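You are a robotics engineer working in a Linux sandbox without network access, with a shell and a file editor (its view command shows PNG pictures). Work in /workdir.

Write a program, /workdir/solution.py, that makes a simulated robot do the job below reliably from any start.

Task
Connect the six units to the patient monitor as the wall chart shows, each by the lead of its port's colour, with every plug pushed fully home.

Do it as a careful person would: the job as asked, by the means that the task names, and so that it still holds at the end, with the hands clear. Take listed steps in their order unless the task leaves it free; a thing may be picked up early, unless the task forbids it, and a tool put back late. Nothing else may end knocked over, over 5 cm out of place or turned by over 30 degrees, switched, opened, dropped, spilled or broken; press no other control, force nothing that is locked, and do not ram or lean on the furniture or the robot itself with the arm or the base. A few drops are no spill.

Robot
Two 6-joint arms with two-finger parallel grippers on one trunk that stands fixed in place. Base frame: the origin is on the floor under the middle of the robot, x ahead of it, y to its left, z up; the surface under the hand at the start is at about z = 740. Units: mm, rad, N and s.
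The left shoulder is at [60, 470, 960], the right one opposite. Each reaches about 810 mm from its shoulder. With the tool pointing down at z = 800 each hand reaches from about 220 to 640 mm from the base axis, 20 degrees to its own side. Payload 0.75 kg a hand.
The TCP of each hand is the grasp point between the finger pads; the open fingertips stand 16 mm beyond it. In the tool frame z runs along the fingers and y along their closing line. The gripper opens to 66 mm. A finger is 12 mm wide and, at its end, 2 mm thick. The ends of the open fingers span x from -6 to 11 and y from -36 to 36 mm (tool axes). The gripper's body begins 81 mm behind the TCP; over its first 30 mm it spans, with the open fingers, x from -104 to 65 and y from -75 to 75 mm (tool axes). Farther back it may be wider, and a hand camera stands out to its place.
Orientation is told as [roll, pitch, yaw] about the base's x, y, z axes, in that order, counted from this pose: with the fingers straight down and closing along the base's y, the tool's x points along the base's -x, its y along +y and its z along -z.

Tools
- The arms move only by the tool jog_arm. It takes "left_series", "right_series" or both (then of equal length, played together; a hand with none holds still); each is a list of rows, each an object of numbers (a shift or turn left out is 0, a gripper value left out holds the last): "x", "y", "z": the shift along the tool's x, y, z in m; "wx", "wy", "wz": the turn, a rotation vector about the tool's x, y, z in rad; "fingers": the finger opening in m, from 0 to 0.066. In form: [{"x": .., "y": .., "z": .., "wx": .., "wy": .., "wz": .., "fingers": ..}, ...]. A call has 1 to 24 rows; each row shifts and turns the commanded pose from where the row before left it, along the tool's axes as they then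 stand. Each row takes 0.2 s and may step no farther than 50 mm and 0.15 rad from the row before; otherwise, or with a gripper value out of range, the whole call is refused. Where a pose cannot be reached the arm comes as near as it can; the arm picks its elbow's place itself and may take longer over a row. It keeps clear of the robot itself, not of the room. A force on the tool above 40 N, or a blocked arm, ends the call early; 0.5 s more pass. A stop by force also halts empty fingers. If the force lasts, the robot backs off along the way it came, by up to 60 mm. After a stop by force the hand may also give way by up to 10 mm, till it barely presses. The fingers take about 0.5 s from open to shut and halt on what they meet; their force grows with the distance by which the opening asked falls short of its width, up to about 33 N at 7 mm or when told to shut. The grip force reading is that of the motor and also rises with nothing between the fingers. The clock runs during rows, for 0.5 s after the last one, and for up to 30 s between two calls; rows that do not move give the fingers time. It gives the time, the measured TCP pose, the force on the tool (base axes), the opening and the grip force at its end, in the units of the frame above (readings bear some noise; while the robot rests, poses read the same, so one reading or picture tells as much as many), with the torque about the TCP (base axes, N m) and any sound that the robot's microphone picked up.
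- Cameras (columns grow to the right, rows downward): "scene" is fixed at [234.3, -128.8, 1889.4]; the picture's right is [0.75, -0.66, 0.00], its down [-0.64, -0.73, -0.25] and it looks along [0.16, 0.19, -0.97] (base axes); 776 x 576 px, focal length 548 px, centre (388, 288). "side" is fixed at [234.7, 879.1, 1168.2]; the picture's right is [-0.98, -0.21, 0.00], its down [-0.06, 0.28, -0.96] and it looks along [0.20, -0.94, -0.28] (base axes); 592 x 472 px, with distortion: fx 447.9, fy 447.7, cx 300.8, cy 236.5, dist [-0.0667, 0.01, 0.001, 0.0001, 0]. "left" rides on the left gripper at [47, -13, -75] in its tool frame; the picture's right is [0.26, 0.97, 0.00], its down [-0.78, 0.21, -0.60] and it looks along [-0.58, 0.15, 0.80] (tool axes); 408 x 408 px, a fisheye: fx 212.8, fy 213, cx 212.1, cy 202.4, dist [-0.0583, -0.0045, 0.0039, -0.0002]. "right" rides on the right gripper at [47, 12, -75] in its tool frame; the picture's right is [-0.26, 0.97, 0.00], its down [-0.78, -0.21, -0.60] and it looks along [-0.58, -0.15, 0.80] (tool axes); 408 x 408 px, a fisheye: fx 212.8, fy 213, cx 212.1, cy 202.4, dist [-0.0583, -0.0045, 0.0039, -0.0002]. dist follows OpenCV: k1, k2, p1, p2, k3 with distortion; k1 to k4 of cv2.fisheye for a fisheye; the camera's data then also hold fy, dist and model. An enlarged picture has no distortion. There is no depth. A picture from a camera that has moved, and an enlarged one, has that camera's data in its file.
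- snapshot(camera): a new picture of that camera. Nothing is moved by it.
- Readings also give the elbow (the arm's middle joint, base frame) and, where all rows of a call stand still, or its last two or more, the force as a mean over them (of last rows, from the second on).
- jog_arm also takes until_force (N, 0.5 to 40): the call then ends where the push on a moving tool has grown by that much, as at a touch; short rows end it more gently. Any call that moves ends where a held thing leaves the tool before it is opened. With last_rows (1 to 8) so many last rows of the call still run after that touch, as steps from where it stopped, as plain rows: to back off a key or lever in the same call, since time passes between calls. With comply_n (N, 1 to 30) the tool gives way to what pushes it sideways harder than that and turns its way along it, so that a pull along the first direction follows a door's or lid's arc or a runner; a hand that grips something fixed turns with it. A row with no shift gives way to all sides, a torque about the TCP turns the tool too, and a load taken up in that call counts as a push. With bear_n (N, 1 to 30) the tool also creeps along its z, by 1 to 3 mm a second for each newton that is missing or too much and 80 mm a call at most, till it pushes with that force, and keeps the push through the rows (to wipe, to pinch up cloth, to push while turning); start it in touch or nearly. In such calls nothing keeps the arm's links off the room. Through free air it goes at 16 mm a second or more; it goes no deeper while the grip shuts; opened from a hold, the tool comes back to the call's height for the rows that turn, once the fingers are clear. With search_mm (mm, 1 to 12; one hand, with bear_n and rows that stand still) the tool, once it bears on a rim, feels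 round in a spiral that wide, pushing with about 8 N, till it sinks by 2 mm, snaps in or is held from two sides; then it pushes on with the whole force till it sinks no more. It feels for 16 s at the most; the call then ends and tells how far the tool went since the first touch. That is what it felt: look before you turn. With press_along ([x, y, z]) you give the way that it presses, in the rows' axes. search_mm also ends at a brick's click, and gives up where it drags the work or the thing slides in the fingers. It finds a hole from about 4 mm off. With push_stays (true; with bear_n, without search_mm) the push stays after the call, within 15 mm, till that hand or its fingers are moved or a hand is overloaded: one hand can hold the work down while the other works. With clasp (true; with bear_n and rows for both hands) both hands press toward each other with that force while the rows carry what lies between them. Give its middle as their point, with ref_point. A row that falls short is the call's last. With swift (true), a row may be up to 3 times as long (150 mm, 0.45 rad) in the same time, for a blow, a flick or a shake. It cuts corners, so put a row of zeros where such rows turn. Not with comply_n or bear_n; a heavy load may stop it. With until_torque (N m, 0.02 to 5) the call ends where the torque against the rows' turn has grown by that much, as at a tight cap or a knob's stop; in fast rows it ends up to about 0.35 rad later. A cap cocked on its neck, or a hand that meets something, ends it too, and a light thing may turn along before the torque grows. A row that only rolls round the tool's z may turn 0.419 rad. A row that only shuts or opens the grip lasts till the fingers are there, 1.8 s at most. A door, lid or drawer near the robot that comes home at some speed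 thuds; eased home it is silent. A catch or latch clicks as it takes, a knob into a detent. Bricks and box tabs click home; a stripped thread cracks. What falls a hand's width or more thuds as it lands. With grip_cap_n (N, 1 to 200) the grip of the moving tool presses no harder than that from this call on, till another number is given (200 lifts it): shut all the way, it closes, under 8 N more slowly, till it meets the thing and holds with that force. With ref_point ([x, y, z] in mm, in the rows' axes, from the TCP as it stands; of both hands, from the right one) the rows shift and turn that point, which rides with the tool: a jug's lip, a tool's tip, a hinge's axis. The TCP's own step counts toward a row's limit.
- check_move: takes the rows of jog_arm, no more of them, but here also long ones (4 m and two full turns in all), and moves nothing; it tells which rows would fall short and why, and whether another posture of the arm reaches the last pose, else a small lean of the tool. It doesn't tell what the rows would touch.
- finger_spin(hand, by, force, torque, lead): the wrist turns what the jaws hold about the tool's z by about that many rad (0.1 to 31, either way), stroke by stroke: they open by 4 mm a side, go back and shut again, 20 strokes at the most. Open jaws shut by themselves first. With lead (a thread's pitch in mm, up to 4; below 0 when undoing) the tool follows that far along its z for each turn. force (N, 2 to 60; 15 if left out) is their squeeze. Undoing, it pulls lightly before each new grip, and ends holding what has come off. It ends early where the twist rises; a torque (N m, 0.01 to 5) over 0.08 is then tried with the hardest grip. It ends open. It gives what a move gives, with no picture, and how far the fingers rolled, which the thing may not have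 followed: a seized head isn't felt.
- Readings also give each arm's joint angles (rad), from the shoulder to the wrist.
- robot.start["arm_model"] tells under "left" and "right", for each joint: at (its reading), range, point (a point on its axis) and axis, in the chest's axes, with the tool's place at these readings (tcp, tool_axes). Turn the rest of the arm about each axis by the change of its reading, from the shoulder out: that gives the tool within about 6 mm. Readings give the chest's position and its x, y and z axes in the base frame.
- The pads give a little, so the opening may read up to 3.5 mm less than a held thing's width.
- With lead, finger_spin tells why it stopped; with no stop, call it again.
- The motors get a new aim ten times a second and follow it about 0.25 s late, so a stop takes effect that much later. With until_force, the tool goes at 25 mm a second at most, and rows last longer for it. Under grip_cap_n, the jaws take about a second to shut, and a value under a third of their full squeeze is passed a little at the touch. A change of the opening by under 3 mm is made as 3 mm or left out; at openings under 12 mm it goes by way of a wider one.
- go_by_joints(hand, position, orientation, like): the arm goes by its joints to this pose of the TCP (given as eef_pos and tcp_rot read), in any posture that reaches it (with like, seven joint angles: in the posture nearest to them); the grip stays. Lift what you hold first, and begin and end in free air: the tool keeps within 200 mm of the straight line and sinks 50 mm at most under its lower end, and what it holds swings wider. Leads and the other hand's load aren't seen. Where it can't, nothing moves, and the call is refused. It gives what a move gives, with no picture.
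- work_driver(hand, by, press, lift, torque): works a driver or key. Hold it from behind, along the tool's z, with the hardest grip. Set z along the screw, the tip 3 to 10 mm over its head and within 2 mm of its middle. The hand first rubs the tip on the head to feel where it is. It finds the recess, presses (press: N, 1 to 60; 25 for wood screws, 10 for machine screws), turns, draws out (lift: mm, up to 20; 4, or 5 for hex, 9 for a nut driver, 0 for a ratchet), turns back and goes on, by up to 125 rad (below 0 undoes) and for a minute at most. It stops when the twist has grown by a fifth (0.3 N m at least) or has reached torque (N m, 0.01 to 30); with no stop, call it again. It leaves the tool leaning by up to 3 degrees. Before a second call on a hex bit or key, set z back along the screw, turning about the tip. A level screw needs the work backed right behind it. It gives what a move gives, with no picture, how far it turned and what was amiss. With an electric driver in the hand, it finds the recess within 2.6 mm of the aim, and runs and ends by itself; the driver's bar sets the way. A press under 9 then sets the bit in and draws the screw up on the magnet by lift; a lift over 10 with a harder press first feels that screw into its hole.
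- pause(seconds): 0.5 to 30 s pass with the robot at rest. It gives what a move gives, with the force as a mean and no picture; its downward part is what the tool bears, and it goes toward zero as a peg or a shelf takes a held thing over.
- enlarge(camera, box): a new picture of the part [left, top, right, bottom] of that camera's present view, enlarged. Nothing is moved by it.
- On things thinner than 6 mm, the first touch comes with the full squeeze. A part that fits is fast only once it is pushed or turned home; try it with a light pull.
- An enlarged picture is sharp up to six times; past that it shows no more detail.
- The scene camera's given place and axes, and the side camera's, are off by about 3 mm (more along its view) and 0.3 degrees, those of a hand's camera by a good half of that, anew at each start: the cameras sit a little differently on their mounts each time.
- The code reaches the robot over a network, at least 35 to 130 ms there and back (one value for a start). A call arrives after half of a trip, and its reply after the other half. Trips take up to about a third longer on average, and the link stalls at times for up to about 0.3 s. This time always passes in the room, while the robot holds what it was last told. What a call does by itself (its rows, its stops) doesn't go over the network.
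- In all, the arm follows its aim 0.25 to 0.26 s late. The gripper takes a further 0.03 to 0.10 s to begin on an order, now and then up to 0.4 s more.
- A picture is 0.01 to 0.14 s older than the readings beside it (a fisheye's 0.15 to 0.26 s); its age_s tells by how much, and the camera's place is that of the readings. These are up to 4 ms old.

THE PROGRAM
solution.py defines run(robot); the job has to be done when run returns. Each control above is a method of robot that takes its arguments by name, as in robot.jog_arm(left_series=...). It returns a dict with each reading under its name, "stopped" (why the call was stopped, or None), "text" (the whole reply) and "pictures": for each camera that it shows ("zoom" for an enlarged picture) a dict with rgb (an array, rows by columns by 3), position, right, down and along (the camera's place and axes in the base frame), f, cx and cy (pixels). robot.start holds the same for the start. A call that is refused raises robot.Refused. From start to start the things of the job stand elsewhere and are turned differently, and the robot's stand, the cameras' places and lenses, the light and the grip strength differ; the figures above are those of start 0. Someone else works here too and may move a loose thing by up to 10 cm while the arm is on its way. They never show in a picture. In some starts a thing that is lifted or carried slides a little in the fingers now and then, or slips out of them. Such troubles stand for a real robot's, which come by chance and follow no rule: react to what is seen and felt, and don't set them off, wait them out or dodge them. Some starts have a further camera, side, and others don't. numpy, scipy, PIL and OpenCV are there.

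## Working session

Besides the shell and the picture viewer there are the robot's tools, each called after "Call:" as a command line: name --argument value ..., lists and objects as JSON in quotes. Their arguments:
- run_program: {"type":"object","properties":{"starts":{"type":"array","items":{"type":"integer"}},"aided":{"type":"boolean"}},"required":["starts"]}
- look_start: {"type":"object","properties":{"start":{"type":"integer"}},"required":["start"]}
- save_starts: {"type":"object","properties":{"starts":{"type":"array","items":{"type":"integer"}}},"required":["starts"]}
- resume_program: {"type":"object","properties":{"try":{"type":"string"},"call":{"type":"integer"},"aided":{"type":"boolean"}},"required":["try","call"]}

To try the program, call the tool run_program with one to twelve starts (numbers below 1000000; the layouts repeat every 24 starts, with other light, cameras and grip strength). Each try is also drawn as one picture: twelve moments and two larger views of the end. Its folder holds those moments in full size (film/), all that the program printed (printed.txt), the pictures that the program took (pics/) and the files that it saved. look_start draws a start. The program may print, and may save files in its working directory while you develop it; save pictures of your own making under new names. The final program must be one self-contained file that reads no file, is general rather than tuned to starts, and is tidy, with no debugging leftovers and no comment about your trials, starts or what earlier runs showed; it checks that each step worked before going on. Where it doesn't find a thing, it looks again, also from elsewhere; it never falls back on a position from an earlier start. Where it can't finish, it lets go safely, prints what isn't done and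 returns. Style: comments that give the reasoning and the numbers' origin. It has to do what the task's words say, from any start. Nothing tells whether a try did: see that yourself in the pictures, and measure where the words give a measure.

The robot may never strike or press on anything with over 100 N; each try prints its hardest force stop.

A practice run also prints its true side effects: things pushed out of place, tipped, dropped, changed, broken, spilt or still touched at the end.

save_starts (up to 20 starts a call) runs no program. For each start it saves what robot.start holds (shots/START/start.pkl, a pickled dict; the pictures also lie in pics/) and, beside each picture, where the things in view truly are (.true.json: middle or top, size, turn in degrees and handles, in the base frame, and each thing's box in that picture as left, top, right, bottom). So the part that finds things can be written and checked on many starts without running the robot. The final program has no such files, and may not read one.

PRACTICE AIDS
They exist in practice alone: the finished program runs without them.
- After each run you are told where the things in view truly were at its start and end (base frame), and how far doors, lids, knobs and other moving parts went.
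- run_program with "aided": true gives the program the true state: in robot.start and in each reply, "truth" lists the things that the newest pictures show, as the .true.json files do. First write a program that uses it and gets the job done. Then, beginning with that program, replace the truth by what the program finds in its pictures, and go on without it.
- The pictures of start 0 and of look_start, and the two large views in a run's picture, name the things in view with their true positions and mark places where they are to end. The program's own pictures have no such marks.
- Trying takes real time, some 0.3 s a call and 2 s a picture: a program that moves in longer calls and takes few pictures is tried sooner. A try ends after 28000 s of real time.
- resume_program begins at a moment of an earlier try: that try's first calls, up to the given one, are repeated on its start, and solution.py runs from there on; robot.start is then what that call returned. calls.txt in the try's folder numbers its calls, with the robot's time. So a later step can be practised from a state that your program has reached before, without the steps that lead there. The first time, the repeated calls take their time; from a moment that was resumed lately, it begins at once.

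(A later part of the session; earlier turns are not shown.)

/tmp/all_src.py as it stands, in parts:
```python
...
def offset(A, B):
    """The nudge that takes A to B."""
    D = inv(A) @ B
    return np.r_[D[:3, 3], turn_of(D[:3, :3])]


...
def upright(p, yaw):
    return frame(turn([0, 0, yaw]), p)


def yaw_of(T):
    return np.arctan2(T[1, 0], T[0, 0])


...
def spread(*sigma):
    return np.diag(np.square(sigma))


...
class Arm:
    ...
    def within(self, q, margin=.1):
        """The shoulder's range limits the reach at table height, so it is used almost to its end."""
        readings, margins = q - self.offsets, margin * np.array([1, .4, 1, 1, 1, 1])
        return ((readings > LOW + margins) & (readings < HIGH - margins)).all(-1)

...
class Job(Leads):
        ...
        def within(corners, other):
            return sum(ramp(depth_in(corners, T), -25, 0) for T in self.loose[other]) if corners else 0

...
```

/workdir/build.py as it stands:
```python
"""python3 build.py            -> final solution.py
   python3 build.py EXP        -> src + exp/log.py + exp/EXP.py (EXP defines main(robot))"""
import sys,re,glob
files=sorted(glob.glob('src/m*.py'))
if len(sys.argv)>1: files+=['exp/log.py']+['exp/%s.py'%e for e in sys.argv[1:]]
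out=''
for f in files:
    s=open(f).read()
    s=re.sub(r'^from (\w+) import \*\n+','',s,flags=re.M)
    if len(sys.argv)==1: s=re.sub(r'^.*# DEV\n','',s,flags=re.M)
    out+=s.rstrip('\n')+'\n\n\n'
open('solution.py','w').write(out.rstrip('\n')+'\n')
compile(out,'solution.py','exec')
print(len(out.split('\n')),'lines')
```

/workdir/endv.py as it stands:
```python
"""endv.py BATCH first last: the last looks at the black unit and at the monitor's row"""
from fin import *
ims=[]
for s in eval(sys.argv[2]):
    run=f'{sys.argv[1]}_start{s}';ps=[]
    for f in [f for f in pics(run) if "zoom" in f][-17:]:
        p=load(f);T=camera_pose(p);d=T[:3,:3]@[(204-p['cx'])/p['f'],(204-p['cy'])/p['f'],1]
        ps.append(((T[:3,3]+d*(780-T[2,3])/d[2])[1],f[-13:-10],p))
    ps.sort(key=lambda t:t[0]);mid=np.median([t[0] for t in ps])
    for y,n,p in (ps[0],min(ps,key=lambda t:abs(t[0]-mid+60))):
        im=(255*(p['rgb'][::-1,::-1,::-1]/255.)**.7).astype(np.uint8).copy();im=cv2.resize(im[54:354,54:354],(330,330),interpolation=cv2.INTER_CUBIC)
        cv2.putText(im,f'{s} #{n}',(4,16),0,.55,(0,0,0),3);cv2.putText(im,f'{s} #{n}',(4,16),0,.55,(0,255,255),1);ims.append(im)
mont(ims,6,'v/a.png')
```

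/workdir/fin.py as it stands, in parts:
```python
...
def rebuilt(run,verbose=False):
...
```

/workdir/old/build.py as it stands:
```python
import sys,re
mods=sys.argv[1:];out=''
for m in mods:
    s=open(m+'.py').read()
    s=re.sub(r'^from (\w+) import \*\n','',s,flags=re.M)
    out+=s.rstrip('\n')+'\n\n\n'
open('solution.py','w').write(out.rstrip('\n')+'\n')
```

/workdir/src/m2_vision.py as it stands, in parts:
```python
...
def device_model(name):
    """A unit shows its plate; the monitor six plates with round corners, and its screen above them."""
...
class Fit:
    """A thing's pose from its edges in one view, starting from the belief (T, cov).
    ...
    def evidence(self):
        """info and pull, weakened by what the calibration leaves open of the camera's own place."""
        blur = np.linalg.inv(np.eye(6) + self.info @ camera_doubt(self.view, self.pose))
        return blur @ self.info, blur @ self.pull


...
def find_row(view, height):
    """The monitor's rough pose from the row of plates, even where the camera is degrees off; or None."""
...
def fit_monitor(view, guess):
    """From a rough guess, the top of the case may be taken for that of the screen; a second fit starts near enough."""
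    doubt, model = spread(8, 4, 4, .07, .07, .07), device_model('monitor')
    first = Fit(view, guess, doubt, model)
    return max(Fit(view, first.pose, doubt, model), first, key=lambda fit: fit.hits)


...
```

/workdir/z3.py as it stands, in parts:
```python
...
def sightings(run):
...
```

View /workdir/runs/057_start334/film.png

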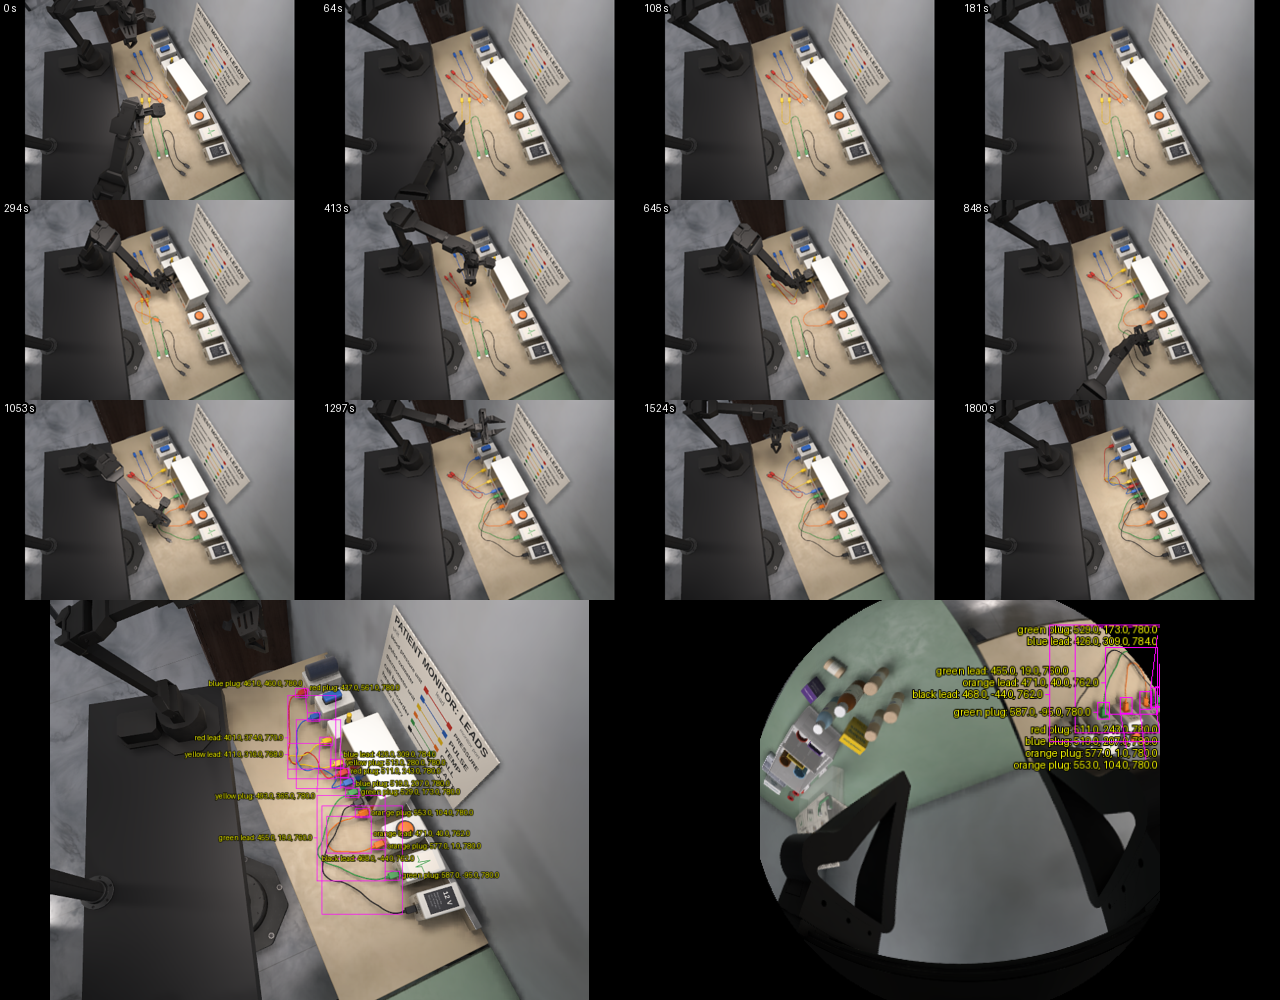

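```bash
cd /workdir && cat > z5.py <<'E'
from z3 import *
rng=np.random.default_rng(0);n=old_bad=new_bad=old_rej=new_rej=0
for run in sys.argv[1:]:
    try: data=sightings(run)
    except AttributeError: print('skip',run);continue
    for arm,fits in data:
        for f in fits:
            v=f.view;best=fit_monitor(v,f.pose)
            for _ in range(4):
                g=find_row(v,780);g=upright(v.eye+(g[:3,3]-v.eye)*rng.uniform(.85,1.15),yaw_of(g)+rng.uniform(-.07,.07))
                o=Fit(v,g,spread(8,4,4,.07,.07,.07),device_model('monitor'));w=fit_monitor(v,g)
                bad=lambda x:(lambda d:d@best.evidence()[0]@d>15)(offset(best.pose,x.pose))
                n+=1;old_bad+=o.share>.7 and bad(o);new_bad+=w.share>.9 and bad(w);old_rej+=o.share<=.7;new_rej+=w.share<=.9
                if w.share>.9 and bad(w): print(run,f.name,'%.2f %.2f'%(w.share,best.share),offset(best.pose,w.pose))
print(n,'false accepted old/new',old_bad,new_bad,'rejected old/new',old_rej,new_rej)
E
export OMP_NUM_THREADS=1; (python3 z5.py 057_start32{4,5,6,7,8,9} > /tmp/o1 2>&1 &  python3 z5.py 057_start33{0,1,2,3,4,5} > /tmp/o2 2>&1; wait); cat /tmp/o1 /tmp/o2
python3 - <<'E'
from fin import *
B=rebuilt('057_start325');a=B.arms[0];print(a.readings.round(2),a.within(a.q,.03))
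E
```

```text
336 false accepted old/new 19 0 rejected old/new 11 7
skip 057_start331
Traceback (most recent call last):
  File "/workdir/z5.py", line 10, in <module>
    g=find_row(v,780);g=upright(v.eye+(g[:3,3]-v.eye)*rng.uniform(.85,1.15),yaw_of(g)+rng.uniform(-.07,.07))
                                       ~^^^^^^
TypeError: 'NoneType' object is not subscriptable
/025_zoom.json left 0.129
/032_zoom.json left 2.305
Trouble: no free way for the left arm
Trouble: no free way for the left arm
Trouble: no free way for the left arm
[-1.43  0.93  0.47  0.83  1.9   5.2 ] False
```

```bash
cd /workdir && python3 build.py && awk 'length>120' solution.py; mkdir -p src_058 && cp src/*.py src_058/ && cp solution.py solution_058_final.py; diff solution_056_final.py solution.py; grep -n -i "trial\|debug\|note(\|earlier\|\bstarts\b\|pickle\|print(" solution.py
```

```text
2567 lines
543a544,550
> def fit_monitor(view, guess):
>     """From a rough guess, the top of the case may be taken for that of the screen; a second fit starts near enough."""
>     doubt, model = spread(8, 4, 4, .07, .07, .07), device_model('monitor')
>     first = Fit(view, guess, doubt, model)
>     return max(Fit(view, first.pose, doubt, model), first, key=lambda fit: fit.hits)
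> 
> 
1197c1204,1205
<         """Sights the monitor from the postures that tell most about the arm's errors."""
---
>         """Sights the monitor from the postures that tell most about the arm's errors. One false sighting would put the
>         camera millimetres off, so nearly all edges are asked for; fewer only if view after view falls short of that."""
1199c1207
<         for aside in np.resize([0, 110, -110, 200, -200], 2 * wanted):
---
>         for views, aside in enumerate(np.resize([0, 110, -110, 200, -200], 2 * wanted)):
1217,1218c1225,1226
<             fit = Fit(view, guess, spread(8, 4, 4, .07, .07, .07), device_model('monitor'))
<             if fit.share > .7 and fit.hits > 200:
---
>             fit = fit_monitor(view, guess)
>             if fit.share > np.interp(views - count, (1, 5), (.9, .7)) and fit.hits > 200:
545:    """From a rough guess, the top of the case may be taken for that of the screen; a second fit starts near enough."""
1509:        """How far a plug is turned from the ports. A lead starts out pointing to its unit's side, so a plug that points
2499:            print(f'Trouble: {trouble}')
2505:                print(f'Trouble in freeing the hand: {further}')
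2549:                    print(f'Not done: the {colour} lead is not home in the {label(name)}.')
```

Call:
run_program --starts '[325,336,337,338,339,340,341,342,343,344,345,346]'

```text
start 325: the program ran to its end; ended at 1649 s after 1155 calls; force stops 13, the hardest at 51 N; side effects: none; picture: runs/059_start325/film.png
truly, at the start (base frame, mm): red lead middle [262.0, 114.0, 743.0]; red plug middle [263.0, 257.0, 747.0], turned -10.0 degrees; red plug middle [308.0, 249.0, 747.0], turned -10.0 degrees; blue lead middle [333.0, 199.0, 743.0]; blue plug middle [344.0, 330.0, 747.0], turned -25.0 degrees; blue plug middle [385.0, 311.0, 747.0], turned -25.0 degrees; yellow lead middle [298.0, -143.0, 743.0]; yellow plug middle [288.0, -40.0, 747.0], turned -7.0 degrees; yellow plug middle [334.0, -45.0, 747.0], turned -7.0 degrees; orange lead middle [454.0, 38.0, 743.0]; orange plug middle [420.0, -60.0, 747.0], turned 174.0 degrees; orange plug middle [466.0, -64.0, 747.0], turned 174.0 degrees; green lead middle [555.0, -368.0, 795.0]; green plug middle [484.0, -443.0, 747.0], turned 154.0 degrees; green plug middle [526.0, -464.0, 747.0], turned 154.0 degrees; black lead middle [412.0, -230.0, 743.0]
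truly, at the end (base frame, mm): red lead middle [364.0, 234.0, 760.0]; red plug middle [447.0, 416.0, 780.0], turned -77.0 degrees; red plug middle [498.0, 90.0, 780.0], turned -83.0 degrees; blue lead middle [383.0, 166.0, 759.0]; blue plug middle [464.0, 316.0, 780.0], turned -81.0 degrees; blue plug middle [503.0, 55.0, 780.0], turned -83.0 degrees; yellow lead middle [400.0, 163.0, 764.0]; yellow plug middle [488.0, 228.0, 780.0], turned -81.0 degrees; yellow plug middle [503.0, 127.0, 780.0], turned -82.0 degrees; orange lead middle [441.0, -115.0, 767.0]; orange plug middle [545.0, -152.0, 780.0], turned -82.0 degrees; orange plug middle [530.0, -51.0, 780.0], turned -81.0 degrees; green lead middle [506.0, -91.0, 784.0]; green plug middle [511.0, 19.0, 780.0], turned -82.0 degrees; green plug middle [550.0, -242.0, 780.0], turned -82.0 degrees; black lead middle [433.0, -199.0, 756.0]
Not done: the black lead is not home in the monitor.

start 336: the program ran to its end; ended at 1120 s after 731 calls; force stops 2, the hardest at 51 N; side effects: none; picture: runs/059_start336/film.png
truly, at the start (base frame, mm): red lead middle [367.0, 210.0, 743.0]; red plug middle [372.0, 341.0, 747.0], turned -7.0 degrees; red plug middle [417.0, 335.0, 747.0], turned -7.0 degrees; blue lead middle [457.0, 209.0, 744.0]; blue plug middle [462.0, 339.0, 747.0], turned -21.0 degrees; blue plug middle [505.0, 323.0, 747.0], turned -21.0 degrees; yellow lead middle [385.0, 20.0, 743.0]; yellow plug middle [348.0, 116.0, 747.0], turned 8.0 degrees; yellow plug middle [394.0, 123.0, 747.0], turned 8.0 degrees; orange lead middle [486.0, 119.0, 743.0]; orange plug middle [439.0, 27.0, 747.0], turned 166.0 degrees; orange plug middle [483.0, 16.0, 747.0], turned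 166.0 degrees; green lead middle [263.0, -135.0, 743.0]; green plug middle [282.0, -263.0, 747.0], turned -161.0 degrees; green plug middle [325.0, -248.0, 747.0], turned -161.0 degrees; black lead middle [415.0, -226.0, 743.0]
truly, at the end (base frame, mm): red lead middle [450.0, 262.0, 756.0]; red plug middle [589.0, 406.0, 780.0], turned -99.0 degrees; red plug middle [536.0, 92.0, 780.0], turned -100.0 degrees; blue lead middle [465.0, 202.0, 761.0]; blue plug middle [575.0, 321.0, 780.0], turned -99.0 degrees; blue plug middle [530.0, 57.0, 780.0], turned -100.0 degrees; yellow lead middle [464.0, 175.0, 763.0]; yellow plug middle [568.0, 217.0, 780.0], turned -100.0 degrees; yellow plug middle [552.0, 126.0, 780.0], turned -100.0 degrees; orange lead middle [418.0, -87.0, 763.0]; orange plug middle [504.0, -154.0, 780.0], turned -100.0 degrees; orange plug middle [522.0, -52.0, 780.0], turned -100.0 degrees; green lead middle [399.0, -94.0, 762.0]; green plug middle [480.0, -244.0, 780.0], turned -100.0 degrees; green plug middle [525.0, 20.0, 780.0], turned -99.0 degrees; black lead middle [380.0, -155.0, 759.0]

start 337: the program ran to its end; ended at 1058 s after 695 calls; force stops 1, the hardest at 48 N; side effects: none; picture: runs/059_start337/film.png
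truly, at the start (base frame, mm): red lead middle [382.0, 381.0, 743.0]; red plug middle [395.0, 494.0, 747.0], turned 21.0 degrees; red plug middle [438.0, 510.0, 747.0], turned 21.0 degrees; blue lead middle [433.0, 214.0, 743.0]; blue plug middle [384.0, 332.0, 747.0], turned 12.0 degrees; blue plug middle [429.0, 342.0, 747.0], turned 12.0 degrees; yellow lead middle [314.0, 21.0, 743.0]; yellow plug middle [304.0, 120.0, 747.0], turned 0.0 degrees; yellow plug middle [350.0, 120.0, 747.0], turned 0.0 degrees; orange lead middle [366.0, 89.0, 746.0]; orange plug middle [342.0, -10.0, 747.0], turned 179.0 degrees; orange plug middle [388.0, -10.0, 747.0], turned 179.0 degrees; green lead middle [336.0, -294.0, 743.0]; green plug middle [298.0, -416.0, 747.0], turned 168.0 degrees; green plug middle [343.0, -425.0, 747.0], turned 168.0 degrees; black lead middle [373.0, -112.0, 743.0]
truly, at the end (base frame, mm): red lead middle [411.0, 265.0, 765.0]; red plug middle [535.0, 414.0, 781.0], turned -97.0 degrees; red plug middle [493.0, 79.0, 780.0], turned -97.0 degrees; blue lead middle [426.0, 189.0, 769.0]; blue plug middle [517.0, 310.0, 780.0], turned -83.0 degrees; blue plug middle [488.0, 43.0, 780.0], turned -98.0 degrees; yellow lead middle [419.0, 163.0, 766.0]; yellow plug middle [519.0, 204.0, 780.0], turned -97.0 degrees; yellow plug middle [508.0, 113.0, 780.0], turned -97.0 degrees; orange lead middle [385.0, -97.0, 761.0]; orange plug middle [474.0, -158.0, 780.0], turned -97.0 degrees; orange plug middle [485.0, -66.0, 780.0], turned -97.0 degrees; green lead middle [363.0, -111.0, 761.0]; green plug middle [454.0, -249.0, 780.0], turned -97.0 degrees; green plug middle [486.0, 7.0, 780.0], turned -97.0 degrees; black lead middle [360.0, -184.0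, 760.0]

start 338: the program ran to its end; ended at 1410 s after 910 calls; force stops 1, the hardest at 40 N; side effects: none; picture: runs/059_start338/film.png
truly, at the start (base frame, mm): red lead middle [306.0, 110.0, 743.0]; red plug middle [221.0, 225.0, 747.0], turned 27.0 degrees; red plug middle [262.0, 246.0, 747.0], turned 27.0 degrees; blue lead middle [335.0, 248.0, 743.0]; blue plug middle [304.0, 372.0, 747.0], turned 4.0 degrees; blue plug middle [350.0, 375.0, 747.0], turned 4.0 degrees; yellow lead middle [370.0, -203.0, 746.0]; yellow plug middle [279.0, -154.0, 747.0], turned 47.0 degrees; yellow plug middle [326.0, -105.0, 747.0], turned 37.0 degrees; orange lead middle [427.0, 49.0, 743.0]; orange plug middle [383.0, -45.0, 747.0], turned 168.0 degrees; orange plug middle [428.0, -54.0, 747.0], turned 168.0 degrees; green lead middle [407.0, -306.0, 744.0]; green plug middle [343.0, -418.0, 747.0], turned 163.0 degrees; green plug middle [390.0, -437.0, 747.0], turned 165.0 degrees; black lead middle [389.0, -240.0, 745.0]
truly, at the end (base frame, mm): red lead middle [350.0, 169.0, 759.0]; red plug middle [430.0, 355.0, 780.0], turned -72.0 degrees; red plug middle [485.0, 26.0, 780.0], turned -82.0 degrees; blue lead middle [367.0, 102.0, 759.0]; blue plug middle [451.0, 247.0, 780.0], turned -80.0 degrees; blue plug middle [491.0, -9.0, 780.0], turned -82.0 degrees; yellow lead middle [391.0, 80.0, 761.0]; yellow plug middle [476.0, 148.0, 780.0], turned -79.0 degrees; yellow plug middle [490.0, 63.0, 780.0], turned -81.0 degrees; orange lead middle [428.0, -174.0, 764.0]; orange plug middle [531.0, -210.0, 780.0], turned -85.0 degrees; orange plug middle [518.0, -115.0, 780.0], turned -81.0 degrees; green lead middle [453.0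, -206.0, 773.0]; green plug middle [541.0, -314.0, 781.0], turned 97.0 degrees; green plug middle [499.0, -44.0, 780.0], turned -81.0 degrees; black lead middle [442.0, -240.0, 758.0]
Trouble: the right arm was stopped: out of reach
Trouble: no loose green plug was found
Trouble: no loose green plug was found

start 339: the program ran to its end; ended at 1031 s after 710 calls; force stops 0; side effects: none; picture: runs/059_start339/film.png
truly, at the start (base frame, mm): red lead middle [441.0, 318.0, 743.0]; red plug middle [391.0, 452.0, 747.0], turned 11.0 degrees; red plug middle [437.0, 460.0, 747.0], turned 11.0 degrees; blue lead middle [474.0, 179.0, 751.0]; blue plug middle [409.0, 266.0, 747.0], turned 25.0 degrees; blue plug middle [451.0, 285.0, 747.0], turned 25.0 degrees; yellow lead middle [246.0, -64.0, 743.0]; yellow plug middle [277.0, 34.0, 747.0], turned -30.0 degrees; yellow plug middle [317.0, 11.0, 747.0], turned -30.0 degrees; orange lead middle [406.0, 131.0, 743.0]; orange plug middle [398.0, 28.0, 747.0], turned -171.0 degrees; orange plug middle [443.0, 35.0, 747.0], turned -171.0 degrees; green lead middle [254.0, -237.0, 743.0]; green plug middle [212.0, -360.0, 747.0], turned 171.0 degrees; green plug middle [258.0, -366.0, 747.0], turned 171.0 degrees; black lead middle [409.0, -137.0, 743.0]
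truly, at the end (base frame, mm): red lead middle [412.0, 223.0, 756.0]; red plug middle [545.0, 376.0, 780.0], turned -90.0 degrees; red plug middle [504.0, 62.0, 780.0], turned -98.0 degrees; blue lead middle [457.0, 165.0, 769.0]; blue plug middle [535.0, 283.0, 780.0], turned -96.0 degrees; blue plug middle [499.0, 26.0, 780.0], turned -98.0 degrees; yellow lead middle [429.0, 153.0, 762.0]; yellow plug middle [532.0, 186.0, 780.0], turned -98.0 degrees; yellow plug middle [519.0, 96.0, 780.0], turned -98.0 degrees; orange lead middle [392.0, -119.0, 765.0]; orange plug middle [477.0, -193.0, 780.0], turned -99.0 degrees; orange plug middle [495.0, -83.0, 780.0], turned -98.0 degrees; green lead middle [374.0, -131.0, 761.0]; green plug middle [458.0, -281.0, 780.0], turned -98.0 degrees; green plug middle [496.0, -10.0, 780.0], turned -97.0 degrees; black lead middle [366.0, -199.0, 755.0]

start 340: the program ran to its end; ended at 1106 s after 741 calls; force stops 0; side effects: none; picture: runs/059_start340/film.png
truly, at the start (base frame, mm): red lead middle [429.0, 318.0, 743.0]; red plug middle [407.0, 459.0, 747.0], turned 0.0 degrees; red plug middle [453.0, 458.0, 747.0], turned 0.0 degrees; blue lead middle [470.0, 209.0, 744.0]; blue plug middle [429.0, 323.0, 747.0], turned 22.0 degrees; blue plug middle [472.0, 341.0, 747.0], turned 22.0 degrees; yellow lead middle [273.0, 20.0, 743.0]; yellow plug middle [271.0, 123.0, 747.0], turned -11.0 degrees; yellow plug middle [316.0, 114.0, 747.0], turned -11.0 degrees; orange lead middle [469.0, 138.0, 746.0]; orange plug middle [406.0, 63.0, 747.0], turned 143.0 degrees; orange plug middle [443.0, 36.0, 747.0], turned 143.0 degrees; green lead middle [252.0, -305.0, 743.0]; green plug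 middle [210.0, -418.0, 747.0], turned 154.0 degrees; green plug middle [251.0, -438.0, 747.0], turned 154.0 degrees; black lead middle [391.0, -159.0, 743.0]
truly, at the end (base frame, mm): red lead middle [413.0, 230.0, 761.0]; red plug middle [549.0, 385.0, 781.0], turned -96.0 degrees; red plug middle [485.0, 43.0, 780.0], turned -101.0 degrees; blue lead middle [404.0, 163.0, 761.0]; blue plug middle [530.0, 275.0, 780.0], turned -97.0 degrees; blue plug middle [478.0, 8.0, 780.0], turned -101.0 degrees; yellow lead middle [415.0, 136.0, 761.0]; yellow plug middle [518.0, 160.0, 780.0], turned -101.0 degrees; yellow plug middle [502.0, 77.0, 780.0], turned -101.0 degrees; orange lead middle [364.0, -130.0, 765.0]; orange plug middle [448.0, -197.0, 780.0], turned -102.0 degrees; orange plug middle [467.0, -100.0, 780.0], turned -101.0 degrees; green lead middle [340.0, -136.0, 761.0]; green plug middle [419.0, -281.0, 780.0], turned -111.0 degrees; green plug middle [472.0, -28.0, 780.0], turned -100.0 degrees; black lead middle [351.0, -205.0, 770.0]
Trouble: something lies under the fingers

start 341: the program ran to its end; ended at 1516 s after 979 calls; force stops 4, the hardest at 48 N; side effects: pm power tipped; picture: runs/059_start341/film.png
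truly, at the start (base frame, mm): red lead middle [289.0, 230.0, 743.0]; red plug middle [362.0, 353.0, 747.0], turned -40.0 degrees; red plug middle [397.0, 323.0, 747.0], turned -40.0 degrees; blue lead middle [425.0, 260.0, 743.0]; blue plug middle [458.0, 384.0, 747.0], turned -25.0 degrees; blue plug middle [499.0, 365.0, 747.0], turned -25.0 degrees; yellow lead middle [278.0, 4.0, 743.0]; yellow plug middle [297.0, 106.0, 747.0], turned -23.0 degrees; yellow plug middle [339.0, 88.0, 747.0], turned -23.0 degrees; orange lead middle [408.0, 88.0, 743.0]; orange plug middle [388.0, -13.0, 747.0], turned -178.0 degrees; orange plug middle [434.0, -11.0, 747.0], turned -178.0 degrees; green lead middle [343.0, -333.0, 745.0]; green plug middle [284.0, -446.0, 747.0], turned 160.0 degrees; green plug middle [327.0, -462.0, 747.0], turned 160.0 degrees; black lead middle [248.0, -208.0, 743.0]
truly, at the end (base frame, mm): red lead middle [440.0, 231.0, 760.0]; red plug middle [567.0, 405.0, 780.0], turned -94.0 degrees; red plug middle [498.0, 30.0, 780.0], turned -101.0 degrees; blue lead middle [430.0, 163.0, 761.0]; blue plug middle [550.0, 300.0, 781.0], turned -100.0 degrees; blue plug middle [491.0, -6.0, 780.0], turned -101.0 degrees; yellow lead middle [437.0, 148.0, 760.0]; yellow plug middle [539.0, 193.0, 780.0], turned -102.0 degrees; yellow plug middle [515.0, 63.0, 780.0], turned -101.0 degrees; orange lead middle [373.0, -146.0, 770.0]; orange plug middle [459.0, -209.0, 780.0], turned -95.0 degrees; orange plug middle [481.0, -114.0, 780.0], turned -100.0 degrees; green lead middle [373.0, -153.0, 788.0]; green plug middle [438.0, -277.0, 780.0], turned -95.0 degrees; green plug middle [486.0, -42.0, 780.0], turned -100.0 degrees; black lead middle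 [405.0, -249.0, 835.0]
Trouble: the fingers shut on 0 mm, not on the yellow plug alone
Trouble: the green plug sits askew in the fingers
Trouble: the left arm was stopped: stopped in row 6 (left hand): the force on the tool passed its limit at 43 N (the readings are from after the stop); the commanded pose is now the measured one
Trouble: the black port of the black unit was not found
Trouble: the black port of the black unit was not found

start 342: the program ran to its end; ended at 2297 s after 1318 calls; force stops 3, the hardest at 56 N; side effects: none; picture: runs/059_start342/film.png
truly, at the start (base frame, mm): red lead middle [316.0, 455.0, 743.0]; red plug middle [360.0, 591.0, 747.0], turned -27.0 degrees; red plug middle [401.0, 569.0, 747.0], turned -27.0 degrees; blue lead middle [407.0, 322.0, 744.0]; blue plug middle [356.0, 439.0, 747.0], turned 14.0 degrees; blue plug middle [401.0, 449.0, 747.0], turned 14.0 degrees; yellow lead middle [310.0, -17.0, 745.0]; yellow plug middle [233.0, 62.0, 747.0], turned 33.0 degrees; yellow plug middle [310.0, 89.0, 747.0], turned 15.0 degrees; orange lead middle [407.0, 240.0, 744.0]; orange plug middle [401.0, 136.0, 747.0], turned -172.0 degrees; orange plug middle [447.0, 146.0, 747.0], turned -170.0 degrees; green lead middle [429.0, -294.0, 795.0]; green plug middle [357.0, -374.0, 747.0], turned 155.0 degrees; green plug middle [398.0, -394.0, 747.0], turned 155.0 degrees; black lead middle [306.0, -100.0, 743.0]
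truly, at the end (base frame, mm): red lead middle [375.0, 309.0, 761.0]; red plug middle [498.0, 455.0, 780.0], turned -93.0 degrees; red plug middle [484.0, 152.0, 780.0], turned -93.0 degrees; blue lead middle [400.0, 245.0, 767.0]; blue plug middle [494.0, 365.0, 781.0], turned 88.0 degrees; blue plug middle [482.0, 117.0, 780.0], turned 87.0 degrees; yellow lead middle [401.0, 238.0, 761.0]; yellow plug middle [500.0, 278.0, 780.0], turned -93.0 degrees; yellow plug middle [496.0, 188.0, 780.0], turned -93.0 degrees; orange lead middle [389.0, -42.0, 760.0]; orange plug middle [479.0, -93.0, 780.0], turned -86.0 degrees; orange plug middle [487.0, 8.0, 780.0], turned -93.0 degrees; green lead middle [392.0, -50.0, 774.0]; green plug middle [469.0, -186.0, 781.0], turned -93.0 degrees; green plug middle [482.0, 80.0, 780.0], turned 87.0 degrees; black lead middle [358.0, -104.0, 758.0]
Trouble: no loose green plug was found
Trouble: no loose green plug was found
Trouble: the green plug lies out of reach
Trouble: the green plug is no longer where it was
Trouble: the green plug lies out of reach
Trouble: the green plug sits askew in the fingers
Trouble: the left arm was stopped: out of reach
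Trouble: the fingers shut on 0 mm, not on the green plug alone

start 343: the program ran to its end; ended at 1168 s after 775 calls; force stops 3, the hardest at 50 N; side effects: none; picture: runs/059_start343/film.png
truly, at the start (base frame, mm): red lead middle [360.0, 202.0, 743.0]; red plug middle [326.0, 326.0, 747.0], turned 17.0 degrees; red plug middle [370.0, 339.0, 747.0], turned 17.0 degrees; blue lead middle [454.0, 201.0, 744.0]; blue plug middle [450.0, 303.0, 747.0], turned -24.0 degrees; blue plug middle [492.0, 285.0, 747.0], turned -24.0 degrees; yellow lead middle [387.0, 4.0, 743.0]; yellow plug middle [352.0, 102.0, 747.0], turned 7.0 degrees; yellow plug middle [398.0, 107.0, 747.0], turned 7.0 degrees; orange lead middle [438.0, 94.0, 743.0]; orange plug middle [425.0, -8.0, 747.0], turned -174.0 degrees; orange plug middle [470.0, -4.0, 747.0], turned -174.0 degrees; green lead middle [307.0, -177.0, 743.0]; green plug middle [350.0, -300.0, 747.0], turned -151.0 degrees; green plug middle [387.0, -279.0, 747.0], turned -153.0 degrees; black lead middle [431.0, -247.0, 743.0]
truly, at the end (base frame, mm): red lead middle [443.0, 267.0, 757.0]; red plug middle [554.0, 430.0, 781.0], turned -87.0 degrees; red plug middle [549.0, 96.0, 780.0], turned -92.0 degrees; blue lead middle [480.0, 217.0, 768.0]; blue plug middle [553.0, 326.0, 781.0], turned -90.0 degrees; blue plug middle [549.0, 60.0, 780.0], turned -91.0 degrees; yellow lead middle [466.0, 168.0, 760.0]; yellow plug middle [562.0, 217.0, 780.0], turned -91.0 degrees; yellow plug middle [561.0, 131.0, 780.0], turned -91.0 degrees; orange lead middle [461.0, -85.0, 761.0]; orange plug middle [556.0, -136.0, 780.0], turned -91.0 degrees; orange plug middle [558.0, -49.0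, 780.0], turned -91.0 degrees; green lead middle [446.0, -115.0, 760.0]; green plug middle [545.0, -258.0, 780.0], turned -91.0 degrees; green plug middle [550.0, 23.0, 780.0], turned -90.0 degrees; black lead middle [441.0, -182.0, 761.0]

start 344: the program ran to its end; ended at 1365 s after 845 calls; force stops 2, the hardest at 40 N; side effects: none; picture: runs/059_start344/film.png
truly, at the start (base frame, mm): red lead middle [319.0, 350.0, 743.0]; red plug middle [263.0, 481.0, 747.0], turned 14.0 degrees; red plug middle [308.0, 492.0, 747.0], turned 14.0 degrees; blue lead middle [436.0, 211.0, 743.0]; blue plug middle [372.0, 321.0, 747.0], turned 20.0 degrees; blue plug middle [415.0, 337.0, 747.0], turned 20.0 degrees; yellow lead middle [377.0, -96.0, 743.0]; yellow plug middle [299.0, -28.0, 747.0], turned 36.0 degrees; yellow plug middle [336.0, -1.0, 747.0], turned 36.0 degrees; orange lead middle [476.0, 124.0, 745.0]; orange plug middle [419.0, 41.0, 747.0], turned 152.0 degrees; orange plug middle [459.0, 20.0, 747.0], turned 152.0 degrees; green lead middle [327.0, -215.0, 743.0]; green plug middle [324.0, -345.0, 747.0], turned -171.0 degrees; green plug middle [370.0, -337.0, 747.0], turned -171.0 degrees; black lead middle [511.0, -160.0, 787.0]
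truly, at the end (base frame, mm): red lead middle [372.0, 248.0, 759.0]; red plug middle [463.0, 437.0, 780.0], turned -58.0 degrees; red plug middle [499.0, 114.0, 780.0], turned -84.0 degrees; blue lead middle [386.0, 200.0, 759.0]; blue plug middle [475.0, 343.0, 780.0], turned -84.0 degrees; blue plug middle [503.0, 78.0, 780.0], turned -85.0 degrees; yellow lead middle [403.0, 192.0, 767.0]; yellow plug middle [494.0, 256.0, 780.0], turned -85.0 degrees; yellow plug middle [505.0, 151.0, 780.0], turned -84.0 degrees; orange lead middle [432.0, -99.0, 797.0]; orange plug middle [516.0, -137.0, 780.0], turned -72.0 degrees; orange plug middle [525.0, -29.0, 780.0], turned -84.0 degrees; green lead middle [418.0, -101.0, 760.0]; green plug middle [537.0, -223.0, 780.0], turned -84.0 degrees; green plug middle [509.0, 43.0, 780.0], turned -85.0 degrees; black lead middle [497.0, -120.0, 781.0]
Trouble: the black port of the black unit was not seen

start 345: the program ran to its end; ended at 1286 s after 820 calls; force stops 1, the hardest at 40 N; side effects: none; picture: runs/059_start345/film.png
truly, at the start (base frame, mm): red lead middle [293.0, 111.0, 743.0]; red plug middle [212.0, 201.0, 747.0], turned 16.0 degrees; red plug middle [256.0, 213.0, 747.0], turned 16.0 degrees; blue lead middle [347.0, 138.0, 773.0]; blue plug middle [312.0, 239.0, 747.0], turned 0.0 degrees; blue plug middle [358.0, 239.0, 747.0], turned 0.0 degrees; yellow lead middle [320.0, -78.0, 743.0]; yellow plug middle [274.0, 14.0, 747.0], turned 14.0 degrees; yellow plug middle [319.0, 25.0, 747.0], turned 14.0 degrees; orange lead middle [398.0, 74.0, 744.0]; orange plug middle [421.0, -27.0, 747.0], turned -154.0 degrees; orange plug middle [462.0, -7.0, 747.0], turned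 -154.0 degrees; green lead middle [371.0, -320.0, 743.0]; green plug middle [366.0, -450.0, 747.0], turned -172.0 degrees; green plug middle [412.0, -443.0, 747.0], turned -172.0 degrees; black lead middle [463.0, -177.0, 743.0]
truly, at the end (base frame, mm): red lead middle [383.0, 166.0, 769.0]; red plug middle [435.0, 350.0, 780.0], turned -79.0 degrees; red plug middle [497.0, 17.0, 781.0], turned -79.0 degrees; blue lead middle [397.0, 100.0, 776.0]; blue plug middle [454.0, 246.0, 780.0], turned -78.0 degrees; blue plug middle [503.0, -18.0, 780.0], turned -80.0 degrees; yellow lead middle [396.0, 81.0, 771.0]; yellow plug middle [481.0, 154.0, 780.0], turned -79.0 degrees; yellow plug middle [501.0, 54.0, 780.0], turned -80.0 degrees; orange lead middle [447.0, -184.0, 777.0]; orange plug middle [547.0, -208.0, 780.0], turned -86.0 degrees; orange plug middle [534.0, -123.0, 780.0], turned -81.0 degrees; green lead middle [431.0, -202.0, 761.0]; green plug middle [560.0, -310.0, 780.0], turned -80.0 degrees; green plug middle [512.0, -54.0, 780.0], turned -78.0 degrees; black lead middle [432.0, -254.0, 756.0]
Trouble: the left arm was stopped: out of reach
Trouble: the left arm was stopped: out of reach

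start 346: the program ran to its end; ended at 1355 s after 830 calls; force stops 0; side effects: none; picture: runs/059_start346/film.png
truly, at the start (base frame, mm): red lead middle [370.0, 70.0, 744.0]; red plug middle [347.0, 187.0, 747.0], turned -17.0 degrees; red plug middle [392.0, 227.0, 747.0], turned -1.0 degrees; blue lead middle [408.0, 46.0, 744.0]; blue plug middle [430.0, 171.0, 747.0], turned -18.0 degrees; blue plug middle [472.0, 158.0, 747.0], turned -20.0 degrees; yellow lead middle [269.0, -229.0, 743.0]; yellow plug middle [287.0, -127.0, 747.0], turned -22.0 degrees; yellow plug middle [329.0, -145.0, 747.0], turned -22.0 degrees; orange lead middle [455.0, -119.0, 743.0]; orange plug middle [384.0, -195.0, 747.0], turned 150.0 degrees; orange plug middle [424.0, -218.0, 747.0], turned 150.0 degrees; green lead middle [326.0, -481.0, 745.0]; green plug middle [299.0, -596.0, 747.0], turned 178.0 degrees; green plug middle [345.0, -598.0, 747.0], turned 178.0 degrees; black lead middle [351.0, -283.0, 743.0]
truly, at the end (base frame, mm): red lead middle [440.0, 86.0, 759.0]; red plug middle [578.0, 240.0, 781.0], turned -101.0 degrees; red plug middle [513.0, -83.0, 780.0], turned -102.0 degrees; blue lead middle [480.0, -7.0, 776.0]; blue plug middle [558.0, 142.0, 780.0], turned -99.0 degrees; blue plug middle [506.0, -118.0, 779.0], turned -101.0 degrees; yellow lead middle [444.0, 6.0, 778.0]; yellow plug middle [550.0, 47.0, 780.0], turned -101.0 degrees; yellow plug middle [530.0, -50.0, 780.0], turned -101.0 degrees; orange lead middle [393.0, -249.0, 760.0]; orange plug middle [477.0, -318.0, 780.0], turned -102.0 degrees; orange plug middle [495.0, -227.0, 780.0], turned -101.0 degrees; green lead middle [371.0, -255.0,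 757.0]; green plug middle [442.0, -417.0, 781.0], turned -116.0 degrees; green plug middle [501.0, -154.0, 780.0], turned -101.0 degrees; black lead middle [373.0, -345.0, 760.0]
Trouble: the right arm was stopped: out of reach
Trouble: the black plug is not seen in the fingers
Trouble: the right arm was stopped: out of reach
```

```bash
cd /workdir
OMP_NUM_THREADS=1 python3 endv.py 059 "[325]+list(range(336,347))"
```

```text
(no output)
```

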